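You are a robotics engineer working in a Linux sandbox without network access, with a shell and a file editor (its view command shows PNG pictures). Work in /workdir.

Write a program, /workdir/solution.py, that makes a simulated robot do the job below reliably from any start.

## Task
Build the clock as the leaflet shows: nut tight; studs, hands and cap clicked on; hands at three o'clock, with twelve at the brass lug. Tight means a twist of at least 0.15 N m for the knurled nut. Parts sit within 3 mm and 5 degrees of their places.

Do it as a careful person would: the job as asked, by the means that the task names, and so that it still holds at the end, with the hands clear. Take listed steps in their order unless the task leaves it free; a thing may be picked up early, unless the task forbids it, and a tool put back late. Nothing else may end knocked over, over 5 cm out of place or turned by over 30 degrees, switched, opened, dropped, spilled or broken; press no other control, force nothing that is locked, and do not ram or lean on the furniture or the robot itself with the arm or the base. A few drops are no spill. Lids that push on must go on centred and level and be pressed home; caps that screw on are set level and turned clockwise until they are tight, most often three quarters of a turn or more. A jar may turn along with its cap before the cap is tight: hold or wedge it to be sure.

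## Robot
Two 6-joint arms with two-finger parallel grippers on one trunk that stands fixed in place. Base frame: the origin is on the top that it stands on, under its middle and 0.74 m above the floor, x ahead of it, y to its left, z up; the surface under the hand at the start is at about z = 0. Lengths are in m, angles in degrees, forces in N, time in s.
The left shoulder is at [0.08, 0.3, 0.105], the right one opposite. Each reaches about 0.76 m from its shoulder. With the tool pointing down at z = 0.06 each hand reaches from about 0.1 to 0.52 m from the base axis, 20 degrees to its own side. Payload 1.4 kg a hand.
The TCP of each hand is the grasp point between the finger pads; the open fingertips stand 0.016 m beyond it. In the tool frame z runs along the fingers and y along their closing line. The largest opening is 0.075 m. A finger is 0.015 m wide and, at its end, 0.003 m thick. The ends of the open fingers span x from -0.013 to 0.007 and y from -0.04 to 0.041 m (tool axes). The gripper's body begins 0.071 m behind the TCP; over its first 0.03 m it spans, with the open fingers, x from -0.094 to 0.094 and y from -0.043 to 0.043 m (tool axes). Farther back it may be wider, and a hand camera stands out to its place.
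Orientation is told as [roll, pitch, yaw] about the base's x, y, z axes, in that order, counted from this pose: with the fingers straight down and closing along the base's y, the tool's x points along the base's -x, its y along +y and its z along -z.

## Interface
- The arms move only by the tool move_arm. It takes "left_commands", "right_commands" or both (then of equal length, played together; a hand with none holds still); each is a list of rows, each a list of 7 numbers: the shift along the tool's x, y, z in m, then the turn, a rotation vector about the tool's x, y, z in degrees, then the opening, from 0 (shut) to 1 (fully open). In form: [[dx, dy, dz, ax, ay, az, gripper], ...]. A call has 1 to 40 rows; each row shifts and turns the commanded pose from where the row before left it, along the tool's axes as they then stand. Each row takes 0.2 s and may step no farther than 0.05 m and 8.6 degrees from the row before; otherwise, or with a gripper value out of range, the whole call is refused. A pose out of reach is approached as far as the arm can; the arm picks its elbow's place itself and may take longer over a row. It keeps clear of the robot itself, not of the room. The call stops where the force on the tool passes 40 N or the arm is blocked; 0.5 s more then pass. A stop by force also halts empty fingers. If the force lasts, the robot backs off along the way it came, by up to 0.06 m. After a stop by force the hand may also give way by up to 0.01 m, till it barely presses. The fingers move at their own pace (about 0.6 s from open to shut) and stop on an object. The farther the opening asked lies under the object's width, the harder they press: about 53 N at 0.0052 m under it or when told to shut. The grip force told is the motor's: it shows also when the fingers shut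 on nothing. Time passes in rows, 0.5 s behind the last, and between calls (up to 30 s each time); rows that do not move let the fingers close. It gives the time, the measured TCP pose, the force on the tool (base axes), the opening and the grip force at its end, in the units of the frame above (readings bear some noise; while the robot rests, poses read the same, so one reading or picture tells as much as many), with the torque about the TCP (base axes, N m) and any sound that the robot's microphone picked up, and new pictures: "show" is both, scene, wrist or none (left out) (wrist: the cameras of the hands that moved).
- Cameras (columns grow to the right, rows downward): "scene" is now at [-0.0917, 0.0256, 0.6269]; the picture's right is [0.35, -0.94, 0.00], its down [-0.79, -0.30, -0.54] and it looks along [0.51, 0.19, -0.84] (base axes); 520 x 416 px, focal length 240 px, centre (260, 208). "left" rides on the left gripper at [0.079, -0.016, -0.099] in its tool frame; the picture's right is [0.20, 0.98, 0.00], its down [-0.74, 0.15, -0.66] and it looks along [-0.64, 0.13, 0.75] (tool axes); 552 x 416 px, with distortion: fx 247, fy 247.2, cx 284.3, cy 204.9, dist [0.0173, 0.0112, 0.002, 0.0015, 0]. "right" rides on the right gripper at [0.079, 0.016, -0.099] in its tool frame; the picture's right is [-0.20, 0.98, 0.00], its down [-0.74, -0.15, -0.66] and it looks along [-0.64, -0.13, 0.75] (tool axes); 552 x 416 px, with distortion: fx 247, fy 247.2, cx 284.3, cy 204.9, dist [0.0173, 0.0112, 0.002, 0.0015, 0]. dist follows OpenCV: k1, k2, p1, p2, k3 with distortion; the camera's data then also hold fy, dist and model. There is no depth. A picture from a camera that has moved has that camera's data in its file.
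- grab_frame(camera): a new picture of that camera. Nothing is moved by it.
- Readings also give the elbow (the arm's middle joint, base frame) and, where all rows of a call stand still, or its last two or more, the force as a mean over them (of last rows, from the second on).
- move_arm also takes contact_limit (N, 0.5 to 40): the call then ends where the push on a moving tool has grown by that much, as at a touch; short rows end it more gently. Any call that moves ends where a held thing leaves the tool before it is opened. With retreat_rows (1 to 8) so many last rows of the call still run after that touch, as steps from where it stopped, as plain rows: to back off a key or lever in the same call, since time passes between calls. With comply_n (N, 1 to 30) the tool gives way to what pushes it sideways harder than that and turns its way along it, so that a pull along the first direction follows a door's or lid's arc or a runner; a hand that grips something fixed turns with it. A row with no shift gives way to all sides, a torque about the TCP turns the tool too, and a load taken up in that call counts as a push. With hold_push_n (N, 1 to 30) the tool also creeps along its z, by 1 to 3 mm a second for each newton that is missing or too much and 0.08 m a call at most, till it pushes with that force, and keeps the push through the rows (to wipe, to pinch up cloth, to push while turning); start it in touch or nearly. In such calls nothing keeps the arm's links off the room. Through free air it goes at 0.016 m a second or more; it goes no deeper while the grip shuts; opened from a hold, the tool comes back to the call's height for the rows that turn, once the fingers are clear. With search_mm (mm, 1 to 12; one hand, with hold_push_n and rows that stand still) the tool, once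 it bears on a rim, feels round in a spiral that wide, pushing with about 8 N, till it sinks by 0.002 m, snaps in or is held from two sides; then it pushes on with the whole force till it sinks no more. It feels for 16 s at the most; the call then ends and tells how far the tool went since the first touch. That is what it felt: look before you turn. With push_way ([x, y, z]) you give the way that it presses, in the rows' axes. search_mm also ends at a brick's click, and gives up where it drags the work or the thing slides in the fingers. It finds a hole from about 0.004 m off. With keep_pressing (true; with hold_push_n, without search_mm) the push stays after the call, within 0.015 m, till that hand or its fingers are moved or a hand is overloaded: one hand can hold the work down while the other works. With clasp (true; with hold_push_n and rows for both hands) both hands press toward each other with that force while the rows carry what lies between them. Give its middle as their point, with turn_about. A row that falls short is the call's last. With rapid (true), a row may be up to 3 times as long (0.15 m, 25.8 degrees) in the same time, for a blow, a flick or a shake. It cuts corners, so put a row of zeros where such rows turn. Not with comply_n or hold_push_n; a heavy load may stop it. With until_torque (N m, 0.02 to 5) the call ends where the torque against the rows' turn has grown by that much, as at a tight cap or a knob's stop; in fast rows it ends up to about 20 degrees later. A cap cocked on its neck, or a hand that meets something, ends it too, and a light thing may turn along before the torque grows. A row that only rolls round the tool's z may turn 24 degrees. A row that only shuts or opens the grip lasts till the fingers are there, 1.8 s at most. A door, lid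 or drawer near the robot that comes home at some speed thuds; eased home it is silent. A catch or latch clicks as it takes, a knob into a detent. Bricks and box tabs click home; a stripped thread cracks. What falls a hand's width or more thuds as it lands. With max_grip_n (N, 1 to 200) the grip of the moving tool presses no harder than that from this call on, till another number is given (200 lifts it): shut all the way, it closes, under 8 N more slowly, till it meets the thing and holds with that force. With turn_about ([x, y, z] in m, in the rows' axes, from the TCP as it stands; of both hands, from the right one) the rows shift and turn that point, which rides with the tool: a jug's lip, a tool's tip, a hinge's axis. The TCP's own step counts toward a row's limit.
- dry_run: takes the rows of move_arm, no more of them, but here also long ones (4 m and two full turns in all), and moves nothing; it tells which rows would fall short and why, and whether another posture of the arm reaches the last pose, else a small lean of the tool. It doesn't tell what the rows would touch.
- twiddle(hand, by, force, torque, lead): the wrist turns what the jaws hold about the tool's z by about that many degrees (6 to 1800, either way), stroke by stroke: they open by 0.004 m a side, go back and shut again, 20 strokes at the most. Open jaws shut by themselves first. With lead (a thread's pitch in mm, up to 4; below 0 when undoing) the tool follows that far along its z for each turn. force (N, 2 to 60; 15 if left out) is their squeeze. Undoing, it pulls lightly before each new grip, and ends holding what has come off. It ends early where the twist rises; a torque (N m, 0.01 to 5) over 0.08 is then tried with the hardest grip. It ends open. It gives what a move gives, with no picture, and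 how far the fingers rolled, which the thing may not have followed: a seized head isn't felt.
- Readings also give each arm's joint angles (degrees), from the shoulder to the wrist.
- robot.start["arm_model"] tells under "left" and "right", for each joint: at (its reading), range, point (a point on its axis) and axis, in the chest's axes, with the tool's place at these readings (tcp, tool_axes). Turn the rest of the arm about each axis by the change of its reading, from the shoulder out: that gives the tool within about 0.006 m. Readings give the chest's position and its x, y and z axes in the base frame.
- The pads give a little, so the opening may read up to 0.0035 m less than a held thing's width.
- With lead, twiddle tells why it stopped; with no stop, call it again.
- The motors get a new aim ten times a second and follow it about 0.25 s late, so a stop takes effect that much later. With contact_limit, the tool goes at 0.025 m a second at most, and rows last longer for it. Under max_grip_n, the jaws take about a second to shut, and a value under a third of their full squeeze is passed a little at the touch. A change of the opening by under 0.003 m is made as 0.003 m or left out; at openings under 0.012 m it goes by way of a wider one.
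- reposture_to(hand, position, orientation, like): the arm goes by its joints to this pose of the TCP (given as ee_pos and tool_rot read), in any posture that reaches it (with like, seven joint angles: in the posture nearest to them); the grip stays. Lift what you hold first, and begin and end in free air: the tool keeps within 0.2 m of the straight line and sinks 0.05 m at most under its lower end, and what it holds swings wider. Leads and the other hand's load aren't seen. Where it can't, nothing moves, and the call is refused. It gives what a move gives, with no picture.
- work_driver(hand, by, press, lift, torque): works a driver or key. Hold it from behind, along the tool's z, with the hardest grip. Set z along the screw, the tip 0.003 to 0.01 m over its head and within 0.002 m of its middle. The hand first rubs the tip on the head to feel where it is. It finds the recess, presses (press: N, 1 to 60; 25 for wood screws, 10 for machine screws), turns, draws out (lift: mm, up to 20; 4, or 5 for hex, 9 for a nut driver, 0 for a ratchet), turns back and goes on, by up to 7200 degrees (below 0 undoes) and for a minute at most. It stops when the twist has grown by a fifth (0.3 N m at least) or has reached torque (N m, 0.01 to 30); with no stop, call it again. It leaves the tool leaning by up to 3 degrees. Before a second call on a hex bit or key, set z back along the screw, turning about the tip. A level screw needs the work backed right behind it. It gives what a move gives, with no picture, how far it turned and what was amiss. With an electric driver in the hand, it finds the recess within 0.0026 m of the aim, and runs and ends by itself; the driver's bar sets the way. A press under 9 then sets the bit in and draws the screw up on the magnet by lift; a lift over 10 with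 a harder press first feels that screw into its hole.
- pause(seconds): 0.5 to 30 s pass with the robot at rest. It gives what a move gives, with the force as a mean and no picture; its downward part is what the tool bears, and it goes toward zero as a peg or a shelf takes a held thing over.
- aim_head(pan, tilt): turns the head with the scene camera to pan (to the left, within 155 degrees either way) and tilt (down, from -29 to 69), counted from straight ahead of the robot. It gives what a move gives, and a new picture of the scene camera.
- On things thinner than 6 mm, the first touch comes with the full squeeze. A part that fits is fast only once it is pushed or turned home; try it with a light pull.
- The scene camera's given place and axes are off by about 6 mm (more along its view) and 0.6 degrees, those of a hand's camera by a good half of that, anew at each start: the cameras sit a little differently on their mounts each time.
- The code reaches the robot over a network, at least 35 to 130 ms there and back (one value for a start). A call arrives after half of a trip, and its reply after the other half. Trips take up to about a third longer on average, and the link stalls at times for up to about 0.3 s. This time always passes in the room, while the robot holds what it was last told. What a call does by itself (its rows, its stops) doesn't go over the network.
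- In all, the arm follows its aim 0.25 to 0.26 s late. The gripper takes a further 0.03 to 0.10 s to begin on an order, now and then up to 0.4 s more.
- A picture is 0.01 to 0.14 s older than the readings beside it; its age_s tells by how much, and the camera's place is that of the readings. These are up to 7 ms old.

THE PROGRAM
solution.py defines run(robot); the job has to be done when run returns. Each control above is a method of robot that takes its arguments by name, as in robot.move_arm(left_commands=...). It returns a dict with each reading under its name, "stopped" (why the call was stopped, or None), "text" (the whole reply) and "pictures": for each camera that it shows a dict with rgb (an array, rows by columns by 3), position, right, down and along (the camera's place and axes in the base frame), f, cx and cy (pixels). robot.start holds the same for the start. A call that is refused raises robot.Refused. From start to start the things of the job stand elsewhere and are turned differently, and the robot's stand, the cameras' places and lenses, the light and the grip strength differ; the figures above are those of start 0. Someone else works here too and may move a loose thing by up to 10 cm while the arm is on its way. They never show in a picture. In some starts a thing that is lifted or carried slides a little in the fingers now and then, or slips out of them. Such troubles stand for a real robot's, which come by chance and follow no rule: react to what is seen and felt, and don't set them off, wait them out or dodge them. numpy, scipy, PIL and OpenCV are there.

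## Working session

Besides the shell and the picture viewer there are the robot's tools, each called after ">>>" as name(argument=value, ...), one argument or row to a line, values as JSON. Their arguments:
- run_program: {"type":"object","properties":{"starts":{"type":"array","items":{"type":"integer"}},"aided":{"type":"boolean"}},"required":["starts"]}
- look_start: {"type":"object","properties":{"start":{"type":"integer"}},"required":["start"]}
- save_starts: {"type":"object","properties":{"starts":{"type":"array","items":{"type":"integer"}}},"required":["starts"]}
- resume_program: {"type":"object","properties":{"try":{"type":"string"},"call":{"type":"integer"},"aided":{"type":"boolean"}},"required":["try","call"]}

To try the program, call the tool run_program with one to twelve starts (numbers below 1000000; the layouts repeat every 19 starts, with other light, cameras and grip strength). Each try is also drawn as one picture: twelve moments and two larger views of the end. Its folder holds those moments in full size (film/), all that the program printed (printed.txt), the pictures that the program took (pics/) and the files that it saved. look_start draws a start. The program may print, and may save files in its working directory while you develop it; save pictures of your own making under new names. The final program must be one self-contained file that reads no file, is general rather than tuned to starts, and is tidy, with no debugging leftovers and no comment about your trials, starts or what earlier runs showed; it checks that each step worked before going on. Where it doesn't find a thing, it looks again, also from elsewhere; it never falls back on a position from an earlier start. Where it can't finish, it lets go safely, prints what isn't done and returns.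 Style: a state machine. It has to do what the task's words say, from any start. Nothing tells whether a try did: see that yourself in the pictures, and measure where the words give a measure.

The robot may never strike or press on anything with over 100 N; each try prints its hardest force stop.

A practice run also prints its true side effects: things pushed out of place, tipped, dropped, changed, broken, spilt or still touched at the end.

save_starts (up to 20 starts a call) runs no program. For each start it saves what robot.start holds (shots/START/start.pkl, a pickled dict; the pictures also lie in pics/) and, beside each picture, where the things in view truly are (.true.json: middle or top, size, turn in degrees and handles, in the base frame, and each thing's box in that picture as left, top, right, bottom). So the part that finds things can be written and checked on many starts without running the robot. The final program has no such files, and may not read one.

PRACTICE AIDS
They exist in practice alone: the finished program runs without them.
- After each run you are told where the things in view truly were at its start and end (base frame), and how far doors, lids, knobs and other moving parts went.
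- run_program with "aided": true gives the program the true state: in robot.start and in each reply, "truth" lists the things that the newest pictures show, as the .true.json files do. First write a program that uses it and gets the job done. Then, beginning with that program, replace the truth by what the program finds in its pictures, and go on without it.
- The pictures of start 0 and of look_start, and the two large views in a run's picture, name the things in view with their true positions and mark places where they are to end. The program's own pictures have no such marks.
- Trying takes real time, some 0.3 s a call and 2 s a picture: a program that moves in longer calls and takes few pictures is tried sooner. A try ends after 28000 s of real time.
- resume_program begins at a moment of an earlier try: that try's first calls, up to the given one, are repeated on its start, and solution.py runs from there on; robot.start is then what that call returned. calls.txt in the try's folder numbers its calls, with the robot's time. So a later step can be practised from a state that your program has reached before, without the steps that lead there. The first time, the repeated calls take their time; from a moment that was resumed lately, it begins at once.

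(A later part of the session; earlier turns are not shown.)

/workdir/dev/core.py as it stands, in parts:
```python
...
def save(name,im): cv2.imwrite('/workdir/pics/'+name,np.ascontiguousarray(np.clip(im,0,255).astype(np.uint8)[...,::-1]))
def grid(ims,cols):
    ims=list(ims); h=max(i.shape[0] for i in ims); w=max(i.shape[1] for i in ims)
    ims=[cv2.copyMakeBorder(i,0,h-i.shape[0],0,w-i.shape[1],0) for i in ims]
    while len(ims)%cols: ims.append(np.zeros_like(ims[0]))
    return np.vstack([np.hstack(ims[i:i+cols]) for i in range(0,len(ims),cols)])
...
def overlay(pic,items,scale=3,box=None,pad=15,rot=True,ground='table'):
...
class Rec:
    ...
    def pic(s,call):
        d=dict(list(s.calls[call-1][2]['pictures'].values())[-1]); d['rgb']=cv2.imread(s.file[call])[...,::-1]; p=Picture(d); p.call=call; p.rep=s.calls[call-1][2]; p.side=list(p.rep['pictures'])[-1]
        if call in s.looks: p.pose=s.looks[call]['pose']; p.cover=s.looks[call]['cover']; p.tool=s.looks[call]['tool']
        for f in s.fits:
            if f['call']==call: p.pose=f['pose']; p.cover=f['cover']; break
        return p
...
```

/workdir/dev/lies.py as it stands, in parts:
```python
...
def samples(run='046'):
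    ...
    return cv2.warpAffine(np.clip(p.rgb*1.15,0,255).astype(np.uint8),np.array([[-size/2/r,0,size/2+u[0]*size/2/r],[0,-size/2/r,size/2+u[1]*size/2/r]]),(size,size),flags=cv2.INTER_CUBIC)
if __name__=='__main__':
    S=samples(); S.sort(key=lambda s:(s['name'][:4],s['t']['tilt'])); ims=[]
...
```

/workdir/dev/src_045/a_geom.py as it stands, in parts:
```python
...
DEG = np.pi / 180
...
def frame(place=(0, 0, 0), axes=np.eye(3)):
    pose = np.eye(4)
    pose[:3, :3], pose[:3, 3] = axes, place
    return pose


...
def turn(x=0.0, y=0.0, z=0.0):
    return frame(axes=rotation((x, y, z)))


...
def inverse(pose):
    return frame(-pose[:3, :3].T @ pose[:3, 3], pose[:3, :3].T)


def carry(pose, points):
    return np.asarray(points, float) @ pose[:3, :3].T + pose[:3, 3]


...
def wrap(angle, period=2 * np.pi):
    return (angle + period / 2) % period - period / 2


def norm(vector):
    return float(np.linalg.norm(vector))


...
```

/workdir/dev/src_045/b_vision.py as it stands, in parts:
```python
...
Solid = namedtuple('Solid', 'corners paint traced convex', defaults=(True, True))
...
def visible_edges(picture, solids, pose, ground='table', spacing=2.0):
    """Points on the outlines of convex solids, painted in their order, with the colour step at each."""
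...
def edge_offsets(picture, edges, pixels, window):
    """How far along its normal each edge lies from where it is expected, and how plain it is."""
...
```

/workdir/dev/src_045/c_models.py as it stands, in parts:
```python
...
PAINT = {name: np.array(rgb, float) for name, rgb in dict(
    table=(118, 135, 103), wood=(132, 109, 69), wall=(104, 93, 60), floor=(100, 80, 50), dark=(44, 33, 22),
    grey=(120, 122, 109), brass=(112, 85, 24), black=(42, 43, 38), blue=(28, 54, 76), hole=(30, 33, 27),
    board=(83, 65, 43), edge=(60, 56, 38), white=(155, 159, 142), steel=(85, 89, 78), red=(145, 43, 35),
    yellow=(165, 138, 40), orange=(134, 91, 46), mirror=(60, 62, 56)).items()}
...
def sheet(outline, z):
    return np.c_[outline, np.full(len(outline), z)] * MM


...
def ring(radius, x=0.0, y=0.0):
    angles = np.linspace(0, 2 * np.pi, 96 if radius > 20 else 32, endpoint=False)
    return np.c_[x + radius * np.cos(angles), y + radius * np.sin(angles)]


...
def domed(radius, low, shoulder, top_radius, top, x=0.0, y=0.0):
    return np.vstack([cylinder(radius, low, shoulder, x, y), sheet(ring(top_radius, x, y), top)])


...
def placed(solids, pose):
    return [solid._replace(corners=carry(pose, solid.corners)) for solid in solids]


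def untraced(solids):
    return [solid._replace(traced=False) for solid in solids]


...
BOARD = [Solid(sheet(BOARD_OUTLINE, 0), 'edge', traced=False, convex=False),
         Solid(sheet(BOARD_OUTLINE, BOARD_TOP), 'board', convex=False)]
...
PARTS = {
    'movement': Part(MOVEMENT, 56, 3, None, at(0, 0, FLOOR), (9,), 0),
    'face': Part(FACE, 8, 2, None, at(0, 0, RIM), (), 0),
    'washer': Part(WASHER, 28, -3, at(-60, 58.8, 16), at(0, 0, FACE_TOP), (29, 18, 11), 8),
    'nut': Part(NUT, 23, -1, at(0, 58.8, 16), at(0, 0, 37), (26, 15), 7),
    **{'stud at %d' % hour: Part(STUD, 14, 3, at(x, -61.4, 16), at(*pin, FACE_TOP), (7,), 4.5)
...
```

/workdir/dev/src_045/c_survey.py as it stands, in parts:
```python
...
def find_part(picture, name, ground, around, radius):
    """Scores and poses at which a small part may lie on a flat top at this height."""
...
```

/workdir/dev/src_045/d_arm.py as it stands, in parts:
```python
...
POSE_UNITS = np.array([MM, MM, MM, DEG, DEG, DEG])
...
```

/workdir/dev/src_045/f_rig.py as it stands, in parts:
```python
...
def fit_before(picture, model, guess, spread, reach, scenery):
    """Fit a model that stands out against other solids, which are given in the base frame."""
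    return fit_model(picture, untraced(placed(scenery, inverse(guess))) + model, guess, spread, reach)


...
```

```bash
cd /workdir && cat src/d_arm.py | sed -n 1,300p
```

```text
# ---------------------------------------------------------------- the arms and their calibration

POSE_UNITS = np.array([MM, MM, MM, DEG, DEG, DEG])
ROW_GRAIN = [0.1, 0.1, 0.1, 0.01, 0.01, 0.01] * POSE_UNITS  # the robot rounds its rows to this
FULL_OPENING, GENTLE_SQUEEZE, FULL_SQUEEZE = 0.075, 12, 200
ROLLS = np.array(sorted(range(-105, 106, 15), key=abs)) * DEG

Hull = namedtuple('Hull', 'hand forearm upper')


class Setback(Exception):
    """A step has not worked out; the message tells what was seen or felt."""


class OutOfReach(Setback):
    """An arm has not gone all the way to a pose."""


def upright(tip, yaw, lean=0.0):
    """The tool pose with the fingertips at tip, the camera looking along yaw, the fingers leaning that way."""
    return frame(tip) @ turn(z=yaw) @ turn(y=-lean) @ frame(axes=TOOL_DOWN) @ shift(z=-FINGERTIP * MM)


def leaning(tool, yaw, lean):
    """A tool pose tipped about the fingertips, so that the fingers point more along yaw."""
    return frame(tip_of(tool)) @ turn(*(-lean * level(yaw + np.pi / 2))) @ frame(-tip_of(tool)) @ tool


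def sideways(tip, yaw, dip, side):
    """The tool pose with one finger above the other, pointing along yaw and down by dip."""
    return upright(tip, yaw, np.pi / 2 - dip) @ turn(z=side * np.pi / 2)


def rim_pinch(face, yaw, dip, side, opening=32 * MM):
    """The tool pose with the fingers above and below the rim of the face, pointing at its middle."""
    radius, height = 69 * MM - opening / 2 * np.sin(dip), (4 - 8 * np.tan(dip)) * MM
    return sideways(face[:3, 3] + height * UP - radius * level(yaw), yaw, dip, side)


def rim_raised(face, yaw, dip, side):
    """The same with the rim raised and the hand more level, so that the fingers lie flat on the tipped face."""
    raised = frame(0.002 * level(yaw) + 0.028 * UP) @ face
    return rim_pinch(raised, yaw, max(dip - 11 * DEG, 12 * DEG), side, 18 * MM)


def tip_of(tool):
    return carry(tool, (0, 0, FINGERTIP * MM))


class Arm:
    """One arm. Poses are true poses: `errors` holds what is known of how its readings are off
    (six joint offsets, a shift of the whole arm, and the shift and turn of its camera's mount)."""

    ERROR_SPREAD = np.r_[np.array([0.6, 0.7, 0.7, 3, 3, 3]) * DEG, [4 * MM] * 6, [0.4 * DEG] * 3]
    STIFFNESS = np.array([80, 80, 80, 10, 10, 10])
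    WRIST = np.array([-44, 0, -166]) * MM
    HAND = np.array([(-12, 0, -25, 24), (-25, 0, -55, 34), (-30, 0, -85, 40), (-60, 0, -85, 40), (-44, 0, -130, 38),
                     (-44, 0, -170, 45), (30, 0, -110, 25), (80, 0, -105, 30)]) * MM

    def __init__(self, robot, side):
        self.robot, self.side, self.reply = robot, side, robot.start
        model, chest = robot.start['arm_model'][side], np.array(robot.start['chest position'])
        self.real = [i for i, axis in enumerate(model['axis']) if norm(axis) > 0.5]
        self.first = np.radians(model['at'])[self.real]
        self.limits = np.radians(model['range'])[self.real]
        self.pivots = np.array(model['point'])[self.real] + chest
        self.axes = np.array([np.array(model['axis'][i]) / norm(model['axis'][i]) for i in self.real])
        self.first_tool = frame(np.array(model['tcp']) + chest, square_up(model['tool_axes']))
        self.mount = inverse(self.read_tool()) @ Picture(robot.start['pictures'][side]).pose
        self.errors = np.zeros(15)
        self.aim = self.read_tool()
        self.trim = np.zeros(6)
        self.grip = 1.0
        self.load = (0.0, np.zeros(3))
        self.clicked = False
        self.joints = self.first
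        self._note(robot.start)

    # -- kinematics

    def _links(self, joints):
        axes, place = np.eye(3), np.zeros(3)
        pivots, directions = np.empty((6, 3)), np.empty((6, 3))
        for i in range(6):
            pivots[i], directions[i] = axes @ self.pivots[i] + place, axes @ self.axes[i]
            axes = axes @ rotation(self.axes[i] * (joints[i] - self.first[i]))
            place = pivots[i] - axes @ self.pivots[i]
        return frame(place, axes) @ self.first_tool, pivots, directions

    def chain(self, joints):
        """The tool pose at these joint angles, and the Jacobian."""
        tool, pivots, directions = self._links(joints)
        return tool, np.vstack([np.cross(directions, tool[:3, 3] - pivots).T, directions.T])

    def hull(self, joints):
        """Balls (x, y, z, radius) that fill the hand with its wrist, the forearm and the upper arm."""
        offsets, moved = self._offsets(joints, self.errors)
        tool, pivots, _ = self._links(joints + offsets)
        hand = np.vstack([np.c_[carry(tool, self.HAND[:, :3]), self.HAND[:, 3]], (*pivots[4], 0.045)])
        links = [np.c_[np.linspace(pivots[i], pivots[i - 1], 6), [0.045] * 6] for i in (3, 2)]
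        return Hull(*(balls + np.r_[moved, 0] for balls in (hand, *links)))

    def unchain(self, tool, joints):
        """Joint angles near the given ones that give this tool pose, or None."""
        for _ in range(25):
            now, jacobian = self.chain(joints)
            miss = np.r_[tool[:3, 3] - now[:3, 3], rotation_vector(tool @ now.T)]
            if np.abs(miss).max() < 2e-5:
                return joints
            step = jacobian.T @ np.linalg.solve(jacobian @ jacobian.T + 1e-6 * np.eye(6), miss)
            joints = joints + step * min(1, 0.4 / np.abs(step).max())
        return None

    def _offsets(self, joints, errors):
        """Joint offsets, with the wrist's sag under the gripper's weight, and the arm's shift."""
        tool, jacobian = self.chain(joints)
        lever = -(jacobian[2] + np.cross(jacobian[3:].T, tool[:3, :3] @ (-0.044, 0, -0.1))[:, 2])
        sag = np.array([0, 0, 0, 0.1, 0.05, 0]) * lever
        drift = self.chain(self.first + errors[:6])[0][:3, 3] - self.first_tool[:3, 3]
        return errors[:6] + sag, errors[6:9] - drift

    def tool_at(self, joints, errors=None):
        offsets, moved = self._offsets(joints, self.errors if errors is None else errors)
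        return frame(moved) @ self.chain(joints + offsets)[0]

    def camera_at(self, joints, errors):
        return self.tool_at(joints, errors) @ nudge(np.eye(4), errors[9:]) @ self.mount

    def solve(self, tool, seed=None):
        """The joint readings at which the tool truly has this pose, or None."""
        joints = self.joints if seed is None else seed
        for _ in range(2):
            offsets, moved = self._offsets(joints, self.errors)
            joints = self.unchain(frame(-moved) @ tool, joints + offsets)
            if joints is None:
                return None
            joints = joints - offsets
        return joints

    def margin(self, joints):
        """How far the joints are from their nearest limit, both as they read and as they truly stand."""
        if joints is None:
            return -np.pi
        both = np.array([joints, joints + self.errors[:6]])
        return float(np.minimum(both - self.limits[:, 0], self.limits[:, 1] - both).min())

    def leeway(self, joints):
        """The same for planning: the elbow is to stay bent, since an arm stretched out sways."""
        return -np.pi if joints is None else min(self.margin(joints), joints[2] - 27 * DEG)

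    def bearing(self, point):
        return float(np.arctan2(point[1] - self.pivots[0, 1], point[0] - self.pivots[0, 0]))

    def posture(self, tool):
        """The joint readings for a pose, with the elbow up."""
        bearing = self.bearing(carry(tool, self.WRIST))
        local = rotation((0, 0, -bearing)) @ tool[:3, :3]
        pitch, swerve = np.arctan2(local[0, 2], local[2, 2]) % (2 * np.pi), np.arcsin(np.clip(local[1, 2], -1, 1))
        roll = heading(rotation((swerve, 0, 0)) @ rotation((0, -pitch, 0)) @ local)
        mirror = np.sign(self.axes[0, 2])
        seed = np.array([mirror * bearing, 0.5, 1.6, pitch - 2.1, np.pi / 2 - mirror * swerve, mirror * roll])
        if abs(roll) > self.limits[5, 1] + 5 * DEG:
            return None
        return self.solve(tool, seed)

    def drawn_in(self, joints):
        """The posture with the same hand, lifted and close to the shoulder."""
        inward = joints.copy()
        inward[1:4] = 7 * DEG, 93 * DEG, joints[1:4].sum() - 100 * DEG
        return np.clip(inward, self.limits[:, 0] + 4 * DEG, self.limits[:, 1] - 4 * DEG)

    # -- readings

    def read_tool(self):
        angles = Rotation.from_euler('xyz', self.reply[self.side + '_tool_rot'], degrees=True)
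        return frame(self.reply[self.side + '_ee_pos'], angles.as_matrix() @ TOOL_DOWN)

    def _note(self, reply):
        self.reply = reply
        self.clicked |= any(sound in str(reply.get('heard')) for sound in ('snap', 'click'))
        rough = np.radians(reply[self.side + '_joint angles'])[self.real]
        exact = self.unchain(self.read_tool(), rough)
        self.joints = rough if exact is None else exact

    @property
    def tool(self):
        return self.tool_at(self.joints)

    def lowest(self, tool):
        """The height of the lowest point of the fingers at a pose."""
        return min(carry(tool, finger.corners)[:, 2].min() for finger in fingertips(self.opening))

    @property
    def opening(self):
        return self.reply[self.side + '_opening']

    @property
    def borne(self):
        """The upward force on the hand."""
        return self.reply[self.side + '_force'][2]

    @property
    def twist(self):
        """The torque on the hand about the upright."""
        return self.reply[self.side + '_ft_torque'][2]

    def look(self):
        picture = Picture(self.robot.grab_frame(camera=self.side)['pictures'][self.side])
        picture.joints, picture.opening = self.joints, self.opening
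        return self.locate(picture)

    def locate(self, picture):
        """Place a picture's camera, and the gripper before it, by what is now known of the arm's errors."""
        picture.pose, tool = self.camera_at(picture.joints, self.errors), self.tool_at(picture.joints)
        picture.cover = [carry(tool, piece) for piece in gripper_shape(picture.opening)]
        return picture

    # -- moving

    def _send(self, aims, rest=1, **options):
        """Send the arm through these poses of its readings. False where a torque asked for has ended it."""
        rows, last = [], self.aim
        for aim in aims:
            step = difference(last, aim)
            pieces = int(max(norm(step[:3]) / 0.045, norm(step[3:]) / (8.4 * DEG))) + 1
            rows += [nudge(last, step * piece / pieces) for piece in range(1, pieces + 1)]
            last = aim
        rows += [last] * rest
        for first in range(0, len(rows), 40):
            commands = []
            for row in rows[first:first + 40]:
                step = np.round(difference(self.aim, row) / ROW_GRAIN) * ROW_GRAIN
                commands.append([*map(float, step[:3]), *map(float, np.degrees(step[3:])), self.grip])
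                self.aim = nudge(self.aim, step)
            self._note(self.robot.move_arm(**{self.side + '_commands': commands}, **options))
            stopped = self.reply['stopped']
            if stopped or 'out of reach' in self.reply['text']:
                self.aim = self.read_tool()
                if not stopped:
                    raise OutOfReach('the %s hand cannot reach the place' % self.side)
                if 'torque grew' not in stopped:
                    raise Setback('the %s hand was %s' % (self.side, stopped.split(';')[0]))
                return False
        return True

    def _aim_for(self, joints, push=0.0):
        """What to command so that the soft joints come to these readings, bearing the load and pressing down."""
        tool, jacobian = self.chain(joints)
        wrench = sum(force * np.r_[UP, np.cross(tool[:3, :3] @ point, UP)]
                     for force, point in (self.load, (-push, (0, 0, FINGERTIP * MM))))
        return self.chain(joints + self.trim + jacobian.T @ wrench / self.STIFFNESS)[0]

    def glide(self, *tools, pace=0.02, push=0.0, **options):
        """Go straight from pose to pose, pace at most in a row; with push, pressing down by that force."""
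        joints, aims = self.joints, [self.aim]
        for tool in tools:
            joints = self.solve(tool, joints)
            if self.margin(joints) < 0:
                raise Setback('the %s hand cannot reach the place' % self.side)
            start, step = aims[-1], difference(aims[-1], self._aim_for(joints, push))
            count = int(max(norm(step[:3]) / pace, norm(step[3:]) / (8.3 * DEG))) + 1
            aims += [nudge(start, step * i / count) for i in range(1, count + 1)]
        return self._send(aims[1:], **options)

    def swing(self, *postures):
        """Go from posture to posture by way of the joints, and no lower than the straight lines between them."""
        aims, self.trim = [], np.zeros(6)
        for start, end in zip((self.joints, *postures), postures):
            ends = self.chain(start)[0], self.chain(end)[0]
            count = int(max(norm(difference(*ends)[:3]) / 0.022, np.abs(end - start).max() / (5.5 * DEG))) + 2
            for share in np.arange(1, count + 1) / count:
                share = share - 0.6 * np.sin(2 * np.pi * share) / (2 * np.pi)
                between = start + (end - start) * share
                tool = self.chain(between)[0]
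                dip = ends[0][2, 3] * (1 - share) + ends[1][2, 3] * share - tool[2, 3]
                raised = self.unchain(shift(z=max(0, dip)) @ tool, between)
                aims.append(self._aim_for(raised if self.margin(raised) > 2 * DEG else between))
        self._send(aims, rest=6 if postures[-1][2] < 40 * DEG else 1)

    def correct(self, tool, gain=0.5):
        """Allow from now on for how far the joints' friction has left the tool from this pose."""
        self.trim = np.clip(self.trim + gain * (self.solve(tool) - self.joints), -3 * DEG, 3 * DEG)

    def settle(self, tool, within=0.6 * MM):
        """Go to a pose close by, again and again until the fingertips are there."""
        for _ in range(6):
            self.glide(tool, pace=0.01, rest=0)
            miss = tip_of(self.tool) - tip_of(tool)
            log('   settle', (miss / MM).round(1))
            if max(norm(miss[:2]), 0.7 * abs(miss[2])) < within:
                return True
            self.correct(tool)
        return False

    def lower(self, tool, heights=(10, 4), within=0.6 * MM):
        """Come down to a pose in steps (mm above it), correcting on the way."""
        for height in heights:
            stop = shift(z=height * MM) @ tool
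            self.glide(stop, pace=0.01, rest=0)
```

```bash
cd /workdir && sed -n 300,340p src/d_arm.py; cd dev; python lies.py; python - <<'E'
from lies import *
S=samples()
seen=[]
for s in S:
    if s['t'] not in seen:
        seen.append(s['t']); 
print(len(seen))
import collections
d=collections.defaultdict(list)
for s in S:
    k=s['name'].split()[0]
    if (round(s['t']['tilt']),s['t']['centre'][0]) not in d[k]: d[k].append((round(s['t']['tilt']),s['t']['centre'][0]))
for k,v in d.items(): print(k,sorted(x[0] for x in v))
E
grep -n "def save" -A4 core.py
```

```text
            self.glide(stop, pace=0.01, rest=0)
            self.correct(stop)
        return self.settle(tool, within)

    def touch(self, tool, deepest):
        """Feel down from a pose in short steps until the hand stalls; tells whether something bears it."""
        heights = []
        for depth in np.arange(0, deepest, 2 * MM):
            self.glide(shift(z=-depth) @ tool, pace=0.003, rest=0)
            stalled = sum(height - self.tool[2, 3] < 0.7 * MM for height in heights)
            heights.append(self.tool[2, 3])
            log('   touch', depth / MM, (self.tool[2, 3] - tool[2, 3] + depth) / MM, self.reply[self.side + '_force'])
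            if stalled and 2 * stalled + self.borne > 6.5:
                return True
        return False

    def rise(self, height):
        """Lift the hand straight up by this much, or as far as the arm reaches."""
        for part in np.arange(height, 0, -0.004):
            tool = shift(z=part) @ self.tool
            if self.margin(self.solve(tool)) > 1.5 * DEG:
                return self.glide(tool, rest=0)
        return False

    def set_grip(self, width, wait=True, squeeze=FULL_SQUEEZE):
        self.grip = float(np.clip(width / FULL_OPENING, 0, 1))
        if wait:
            self._send([], rest=3, max_grip_n=squeeze)

    def holds(self, width):
        return self.grip == 0 and -3.6 * MM < self.opening - width < 1.2 * MM


class Calibration:
    """A Kalman filter over both arms' errors and the places of the things that stand still."""

    def __init__(self, arms):
        self.arms = {arm.side: (arm, slice(15 * i, 15 * i + 15)) for i, arm in enumerate(arms)}
        self.state = np.zeros(30)
        self.doubt = np.diag(np.tile(Arm.ERROR_SPREAD, 2) ** 2)
        self.marks = {}
124
{'name': 'centre cap', 'centre': [0.27, 0.052, 0.006], 'size': [0.012, 0.012, 0.01], 'yaw': -58.0, 'tilt': 88, 'foot_top_z': [-0.002, 0.014]}
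63
minute [0, 2, 2, 2, 2, 2, 9]
cap [88, 88, 88, 90, 90, 93, 139]
washer [0, 0, 0, 21, 155, 180, 180, 180]
nut [0, 0, 0, 0, 0, 90, 180]
stud [0, 0, 0, 0, 0, 86, 86, 86, 86, 86, 86, 86, 86, 86, 86, 87, 87, 88, 88, 88, 180, 180, 180, 180, 180, 180, 180]
hour [3, 3, 4, 18, 167, 178, 178]
8:def save(name,im): cv2.imwrite('/workdir/pics/'+name,np.ascontiguousarray(np.clip(im,0,255).astype(np.uint8)[...,::-1]))
9-def grid(ims,cols):
10-    ims=list(ims); h=max(i.shape[0] for i in ims); w=max(i.shape[1] for i in ims)
11-    ims=[cv2.copyMakeBorder(i,0,h-i.shape[0],0,w-i.shape[1],0) for i in ims]
12-    while len(ims)%cols: ims.append(np.zeros_like(ims[0]))
```

```bash
cd /workdir/dev && cat > t44.py <<'E'
from lies import *
import time, itertools
from multiprocessing import Pool
S=samples()
pairs=[list(g) for _,g in itertools.groupby(S,key=lambda s:(s['run'],s['name']))]
pairs=[p for p in pairs if p[0]['name'].split()[0] in('stud','cap','nut')]
pairs.sort(key=lambda p:(p[0]['name'][:3],p[0]['t']['tilt']))
BORE={'stud':3.1,'cap':2.3,'nut':4.8}
def hyps(name):
    ring_=np.arange(0,360,15)*DEG
    if name=='nut': return [(0,0)]+[(y,90) for y in ring_[:12]]
    return [(0,0),(0,180)]+[(y,88) for y in ring_]
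def lying(name,point,yaw,tip):
    att=turn(z=yaw)@turn(y=tip*DEG); corners=np.vstack([s.corners for s in PARTS[name].model])
    mid=carry(att,(0,0,corners[:,2].max()/2))
    return frame(point-(*mid[:2],carry(att,corners)[:,2].min()))@att
def model_for(name,pic,pose):
    m=PARTS[name].model; k=name.split()[0]
    if k in ('stud','cap'):
        ray=pic.pose[:3,3]-pose[:3,3]
        if -pose[:3,2]@ray/norm(ray)>0.2: m=m+[Solid(sheet(ring(BORE[k]),0),'bore' if k=='stud' else 'steel')]
    return m
PAINT['bore']=np.array([50,36,12.])
def one(pair):
    name=pair[0]['name']; rig=pair[0]['job'].rig; g=pair[0]['ground']; c=np.r_[pair[0]['t']['centre'][:2],g]
    found=find_part(pair[0]['pic'],name,g,c,0.012); sc,place=found[0]
    H=hyps(name); sc_=np.zeros((len(H),len(pair),2)); poses=[]
    scen=placed(BOARD,rig.places['board'])
    for i,(y,t) in enumerate(H):
        pose=lying(name,np.r_[place[:2,3],g],y,t); row=[]
        for j,s in enumerate(pair):
            lev=frame(pose[:3,3]); m=placed(model_for(name,s['pic'],pose),inverse(lev)@pose)
            f=fit_before(s['pic'],m,lev,np.array([8,8,.3,.1,.1,.1])*POSE_UNITS,10,scen)
            e=visible_edges(s['pic'],untraced(placed(scen,inverse(f.pose)))+m,f.pose)
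            row.append((m,f.pose))
            if e is None: continue
            o,pl=edge_offsets(s['pic'],e,e.pixels,1.5)
            sc_[i,j]=float(np.sum(np.minimum(1.5*pl,1)*np.exp(-0.5*(o/0.6)**2)-0.3)),f.count*(f.quality-0.3)
        poses.append(row)
    txt='%s %-4s spot %.2f true %3d yaw %4d'%(pair[0]['run'],name[:4],sc,pair[0]['t']['tilt'],pair[0]['t']['yaw'])
    tilts=np.array([h[1] for h in H])
    for k in (1,0):
        tot=sc_[...,k].sum(1); b=tot.argmax()
        flip=[tot[i] for i,(y,t) in enumerate(H) if t==H[b][1] and abs(wrap(y-H[b][0]))>1]
        txt+=' | %3d y%3d %s fl %d'%(H[b][1],H[b][0]/DEG,[round(float(tot[tilts==t].max())) for t in dict.fromkeys(tilts.tolist())],max(flip,default=0))
    ims=[]
    for s,(m,p) in zip(pair,poses[b]):
        im=overlay(s['pic'],[(untraced(placed(scen,inverse(p)))+m,p)],4,pad=8); ims.append(cv2.resize(im,(100,100),interpolation=cv2.INTER_AREA))
    cv2.putText(ims[0],'%d>%d'%(pair[0]['t']['tilt'],H[b][1]),(2,11),0,0.4,(255,255,0),1)
    return txt,ims
if __name__=='__main__':
    t=time.time()
    with Pool(8) as P: out=P.map(one,pairs)
    for l,_ in out: print(l)
    save('a.png',grid([i for _,ims in out for i in ims],12)); print(time.time()-t)
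E
python t44.py
```

```text
73 cap  spot 0.86 true  88 yaw  -58 |   0 y  0 [35, 29, 34] fl 0 |  88 y210 [25, 19, 26] fl 21
75 cap  spot 0.77 true  88 yaw  -40 |  88 y 59 [22, 15, 35] fl 32 |  88 y 45 [11, 5, 24] fl 20
78 cap  spot 0.91 true  88 yaw  139 |  88 y 59 [15, 11, 27] fl 24 |  88 y 45 [8, 3, 16] fl 14
71 cap  spot 0.88 true  90 yaw  -25 |  88 y165 [19, 16, 31] fl 29 |  88 y150 [13, 8, 23] fl 20
81 cap  spot 0.87 true  90 yaw   96 |  88 y195 [32, 26, 33] fl 31 |  88 y180 [19, 12, 25] fl 20
82 cap  spot 0.91 true  93 yaw -171 |  88 y300 [23, 17, 38] fl 36 |  88 y119 [13, 7, 30] fl 26
77 cap  spot 0.93 true 139 yaw  -65 |   0 y  0 [35, 31, 31] fl 0 |   0 y  0 [23, 19, 21] fl 0
71 nut  spot 0.79 true   0 yaw   20 |   0 y  0 [66, 16] fl 0 |   0 y  0 [50, 3] fl 0
72 nut  spot 0.76 true   0 yaw  -45 |   0 y  0 [55, 16] fl 0 |   0 y  0 [36, 5] fl 0
73 nut  spot 0.80 true   0 yaw  -43 |   0 y  0 [63, 15] fl 0 |   0 y  0 [46, 3] fl 0
77 nut  spot 0.87 true   0 yaw   16 |   0 y  0 [64, 29] fl 0 |   0 y  0 [51, 8] fl 0
78 nut  spot 0.77 true   0 yaw  -10 |   0 y  0 [51, 18] fl 0 |   0 y  0 [30, 7] fl 0
82 nut  spot 0.76 true  90 yaw -127 |  90 y135 [4, 41] fl 5 |  90 y135 [-6, 24] fl -2
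75 nut  spot 0.81 true 180 yaw -158 |   0 y  0 [55, 21] fl 0 |   0 y  0 [36, 5] fl 0
71 stud spot 0.86 true   0 yaw  -64 | 180 y  0 [42, 44, 40] fl 0 |   0 y  0 [32, 28, 22] fl 0
73 stud spot 0.88 true   0 yaw  -97 |  88 y270 [29, 32, 34] fl 26 |  88 y270 [18, 14, 21] fl 15
73 stud spot 0.89 true   0 yaw   17 |   0 y  0 [11, 10, 11] fl 0 |   0 y  0 [9, 8, 7] fl 0
75 stud spot 0.82 true   0 yaw -137 | 180 y  0 [42, 46, 40] fl 0 |   0 y  0 [31, 27, 24] fl 0
82 stud spot 0.71 true   0 yaw -155 | 180 y  0 [35, 37, 31] fl 0 |   0 y  0 [20, 18, 19] fl 0
71 stud spot 0.71 true  86 yaw -117 |  88 y330 [24, 24, 38] fl 38 |  88 y150 [14, 11, 30] fl 23
71 stud spot 0.63 true  86 yaw   42 |  88 y315 [12, 6, 35] fl 30 |  88 y315 [3, -3, 23] fl 17
72 stud spot 0.76 true  86 yaw   15 |  88 y300 [21, 13, 39] fl 32 |  88 y300 [8, 1, 28] fl 22
73 stud spot 0.91 true  86 yaw  -97 |  88 y180 [22, 25, 45] fl 41 |  88 y180 [9, 10, 35] fl 28
73 stud spot 0.81 true  86 yaw   30 |  88 y300 [22, 13, 35] fl 30 |  88 y300 [12, 4, 25] fl 18
77 stud spot 0.87 true  86 yaw   94 |  88 y  0 [20, 19, 47] fl 35 |  88 y  0 [12, 9, 36] fl 25
77 stud spot 0.74 true  86 yaw -132 |  88 y315 [22, 16, 33] fl 26 |  88 y300 [11, 3, 20] fl 13
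78 stud spot 0.82 true  86 yaw  -92 |  88 y  0 [29, 31, 41] fl 31 |  88 y  0 [16, 17, 28] fl 18
82 stud spot 0.90 true  86 yaw  -94 |  88 y180 [24, 27, 42] fl 41 |  88 y165 [13, 12, 30] fl 25
82 stud spot 0.87 true  86 yaw  -34 |  88 y 45 [7, 9, 22] fl 18 |  88 y 45 [3, 2, 15] fl 10
78 stud spot 0.84 true  87 yaw  165 |  88 y255 [21, 27, 39] fl 35 |  88 y255 [10, 12, 25] fl 23
82 stud spot 0.88 true  87 yaw -141 |  88 y135 [28, 31, 42] fl 40 |  88 y135 [19, 18, 36] fl 28
72 stud spot 0.89 true  88 yaw   56 |  88 y150 [23, 22, 43] fl 35 |  88 y150 [11, 7, 33] fl 22
75 stud spot 0.78 true  88 yaw -158 |  88 y105 [26, 31, 42] fl 33 |  88 y119 [16, 11, 27] fl 22
77 stud spot 0.82 true  88 yaw  174 |  88 y 90 [21, 28, 35] fl 31 |  88 y 75 [10, 12, 25] fl 19
72 stud spot 0.74 true 180 yaw  -23 | 180 y  0 [42, 60, 34] fl 0 | 180 y  0 [27, 47, 20] fl 0
72 stud spot 0.73 true 180 yaw -161 | 180 y  0 [35, 52, 29] fl 0 | 180 y  0 [25, 39, 18] fl 0
75 stud spot 0.72 true 180 yaw -174 | 180 y  0 [37, 56, 30] fl 0 | 180 y  0 [32, 47, 17] fl 0
75 stud spot 0.68 true 180 yaw -126 | 180 y  0 [43, 59, 26] fl 0 | 180 y  0 [34, 49, 14] fl 0
77 stud spot 0.73 true 180 yaw  -82 | 180 y  0 [38, 57, 30] fl 0 | 180 y  0 [28, 46, 16] fl 0
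78 stud spot 0.69 true 180 yaw   88 | 180 y  0 [46, 64, 34] fl 0 | 180 y  0 [32, 50, 18] fl 0
78 stud spot 0.71 true 180 yaw  -10 | 180 y  0 [39, 60, 29] fl 0 | 180 y  0 [27, 47, 15] fl 0
12.772850751876831
```

View /workdir/pics/a.png

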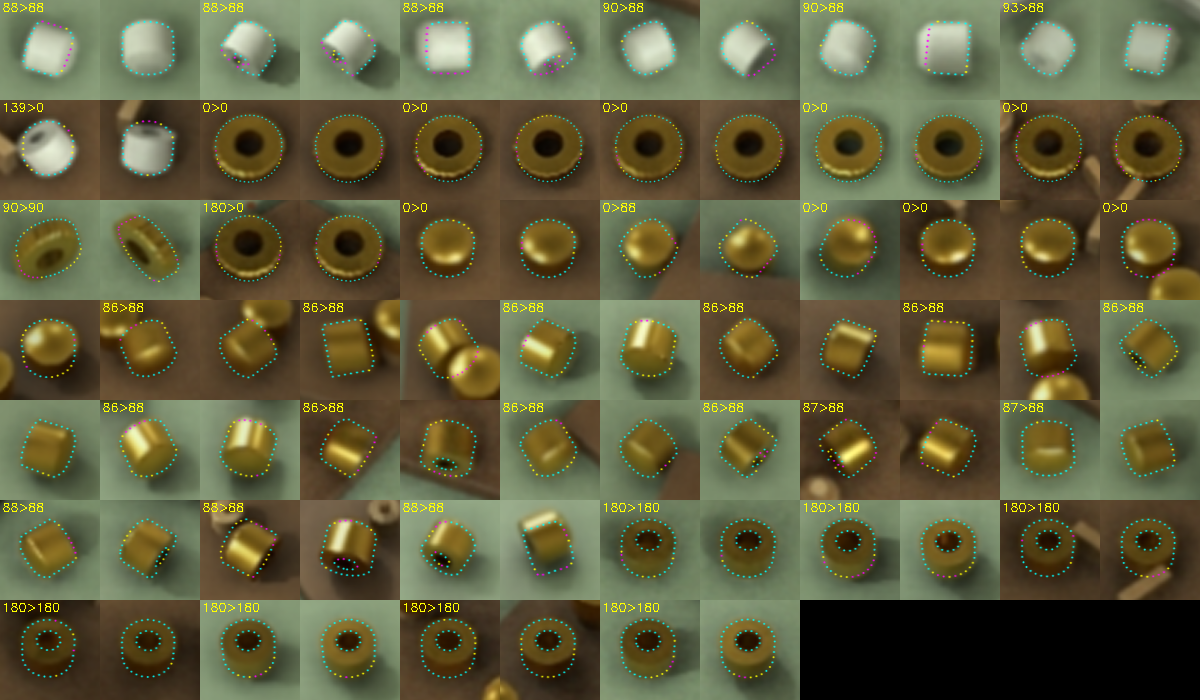

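```bash
cd /workdir/dev && cat > t45.py <<'E'
import t44
from t44 import *
caps=[p for p in pairs if p[0]['name']=='cap']
for args in [(6.2,0,6.7,5.1,8.3),(6.1,0,8.5,4.8,10),(6.1,0,8,4.5,9.8),(6.0,0,8.8,5,10),(6.2,0,7.6,5,9.2)]:
    PARTS['cap']=PARTS['cap']._replace(model=[Solid(domed(*args),'white')])
    with Pool(8) as P: out=P.map(one,caps)
    print(args)
    for l,_ in out: print('  ',l.split('|')[0][18:],l.split('|')[2])
    if args[2]==8.5: save('a.png',grid([cv2.resize(i,(160,160)) for _,ims in out for i in ims],7))
E
python t45.py; grep -h "see cap\|inspect cap\|in hand" /workdir/runs/043_start7[2-4]/log.txt | grep cap | cut -c1-150 | head -24
```

```text
(6.2, 0, 6.7, 5.1, 8.3)
   true  88 yaw  -58    88 y210 [25, 19, 26] fl 21
   true  88 yaw  -40    88 y 45 [11, 5, 24] fl 20
   true  88 yaw  139    88 y 45 [8, 3, 16] fl 14
   true  90 yaw  -25    88 y150 [13, 8, 23] fl 20
   true  90 yaw   96    88 y180 [19, 12, 25] fl 20
   true  93 yaw -171    88 y119 [13, 7, 30] fl 26
   true 139 yaw  -65     0 y  0 [23, 19, 21] fl 0
(6.1, 0, 8.5, 4.8, 10)
   true  88 yaw  -58    88 y 29 [20, 14, 25] fl 24
   true  88 yaw  -40    88 y 45 [6, 3, 18] fl 16
   true  88 yaw  139    88 y 45 [7, 1, 17] fl 14
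   true  90 yaw  -25    88 y 59 [9, 4, 23] fl 21
   true  90 yaw   96    88 y  0 [11, 4, 25] fl 24
   true  93 yaw -171    88 y300 [9, 4, 25] fl 24
   true 139 yaw  -65    88 y180 [18, 15, 23] fl 20
(6.1, 0, 8, 4.5, 9.8)
   true  88 yaw  -58    88 y210 [22, 16, 30] fl 24
   true  88 yaw  -40    88 y 45 [7, 3, 23] fl 19
   true  88 yaw  139    88 y 45 [6, 2, 17] fl 14
   true  90 yaw  -25    88 y 59 [10, 5, 23] fl 19
   true  90 yaw   96    88 y180 [13, 6, 28] fl 27
   true  93 yaw -171    88 y300 [10, 2, 28] fl 25
   true 139 yaw  -65    88 y180 [21, 16, 24] fl 23
(6.0, 0, 8.8, 5, 10)
   true  88 yaw  -58    88 y 29 [20, 14, 26] fl 24
   true  88 yaw  -40    88 y 45 [6, 2, 19] fl 16
   true  88 yaw  139    88 y 45 [8, 2, 18] fl 15
   true  90 yaw  -25    88 y239 [10, 4, 24] fl 22
   true  90 yaw   96    88 y  0 [13, 6, 25] fl 24
   true  93 yaw -171    88 y300 [10, 3, 25] fl 23
   true 139 yaw  -65    88 y180 [18, 16, 22] fl 18
(6.2, 0, 7.6, 5, 9.2)
   true  88 yaw  -58    88 y210 [23, 16, 29] fl 22
   true  88 yaw  -40    88 y 45 [8, 3, 22] fl 20
   true  88 yaw  139    88 y225 [7, 1, 15] fl 13
   true  90 yaw  -25    88 y 59 [10, 5, 21] fl 15
   true  90 yaw   96    88 y  0 [13, 6, 25] fl 24
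   true  93 yaw -171    88 y300 [10, 4, 29] fl 25
   true 139 yaw  -65    88 y 90 [21, 16, 25] fl 24
[602] see cap 1.00 32 [-1.29  0.16 -0.01  0.    0.   -0.36] T<[ 305. -126.   21.] -101.0 0 [16. 26.]>
[610] see cap 1.00 41 [ 0.34 -1.2   0.    0.    0.   -0.82] T<[ 305. -126.   21.] -102.0 0 [16. 26.]>
[613] see cap 1.00 38 [-0.26  0.35 -0.   -0.    0.    0.09] T<[ 305. -126.   21.] -102.0 0 [16. 26.]>
[616] see cap 0.54 13 [-0.58  0.23  0.   -0.   -0.    0.13] T<[ 305. -126.   22.] -102.0 0 [17. 27.]>
[628] see cap 0.91 32 [ 5.42  2.03  0.   -0.   -0.    0.18] T<[128. 135.   5.] -85.0 0 [ 0. 10.]>
[634] see cap 0.94 41 [-2.24 -0.74 -0.02  0.   -0.    0.77] T<[128. 135.   5.] -85.0 0 [ 0. 10.]>
[638] see cap 0.95 40 [-0.16 -0.23 -0.02  0.    0.    0.38] T<[128. 135.   5.] -85.0 0 [ 0. 10.]>
[641] see cap 0.54 13 [-0.29 -0.41 -0.   -0.   -0.   -0.01] T<[128. 135.   5.] -85.0 0 [ 0. 10.]>
[667] inspect cap 0.93 0.90 [ 0.68 -0.28  0.01 -0.    0.   -0.31] T<[287. 152.  63.] -34.0 0 [58. 68.]>
[678] see cap 1.00 33 [-4.75  1.72 -0.01  0.   -0.    0.48] T<[ 327. -140.   21.] -60.0 0 [16. 26.]>
[688] see cap 1.00 43 [-0.92 -1.    0.01 -0.   -0.    1.48] T<[ 327. -140.   21.] -60.0 0 [16. 26.]>
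[692] see cap 1.00 39 [ 0.38  0.91  0.01 -0.    0.    0.61] T<[ 327. -140.   21.] -60.0 0 [16. 26.]>
[695] see cap 0.71 14 [-0.28 -1.37 -0.    0.   -0.    0.07] T<[ 327. -139.   21.] -60.0 0 [16. 26.]>
[707] see cap 1.00 32 [ 6.88  1.06 -0.01 -0.   -0.    0.11] T<[185. 120.   5.] -32.0 0 [ 0. 10.]>
[714] see cap 1.00 41 [-1.44  0.53 -0.05 -0.   -0.   -0.2 ] T<[185. 120.   5.] -32.0 0 [ 0. 10.]>
[722] see cap 1.00 40 [-0.27 -0.4  -0.05 -0.   -0.   -0.5 ] T<[185. 120.   5.] -32.0 0 [ 0. 10.]>
[725] see cap 1.00 12 [-0.01 -0.23 -0.    0.   -0.   -0.  ] T<[185. 119.   5.] -32.0 0 [ 0. 10.]>
[756] inspect cap 0.97 0.95 [ 0.46  0.11  0.01 -0.    0.   -0.81] T<[338. 151.  63.] -3.0 0 [58. 68.]>
[718] see cap 1.00 32 [-0.4  -0.64 -0.   -0.    0.    0.16] T<[ 315. -224.   21.] -91.0 0 [16. 26.]>
[725] see cap 1.00 40 [-0.41 -0.32 -0.01  0.    0.    0.45] T<[ 315. -224.   21.] -91.0 0 [16. 26.]>
[728] see cap 1.00 38 [ 0.77  0.51 -0.01  0.    0.    0.24] T<[ 315. -224.   21.] -91.0 0 [16. 26.]>
[731] see cap 0.97 11 [-0.33  0.06  0.   -0.    0.   -0.05] T<[ 315. -223.   21.] -93.0 0 [16. 26.]>
[742] see cap 0.97 33 [ 2.32 -4.4  -0.02  0.   -0.    0.14] T<[172. 118.   5.] -36.0 0 [ 0. 10.]>
[748] see cap 1.00 42 [-1.77 -0.25 -0.05  0.   -0.    0.5 ] T<[172. 118.   5.] -36.0 0 [ 0. 10.]>
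```

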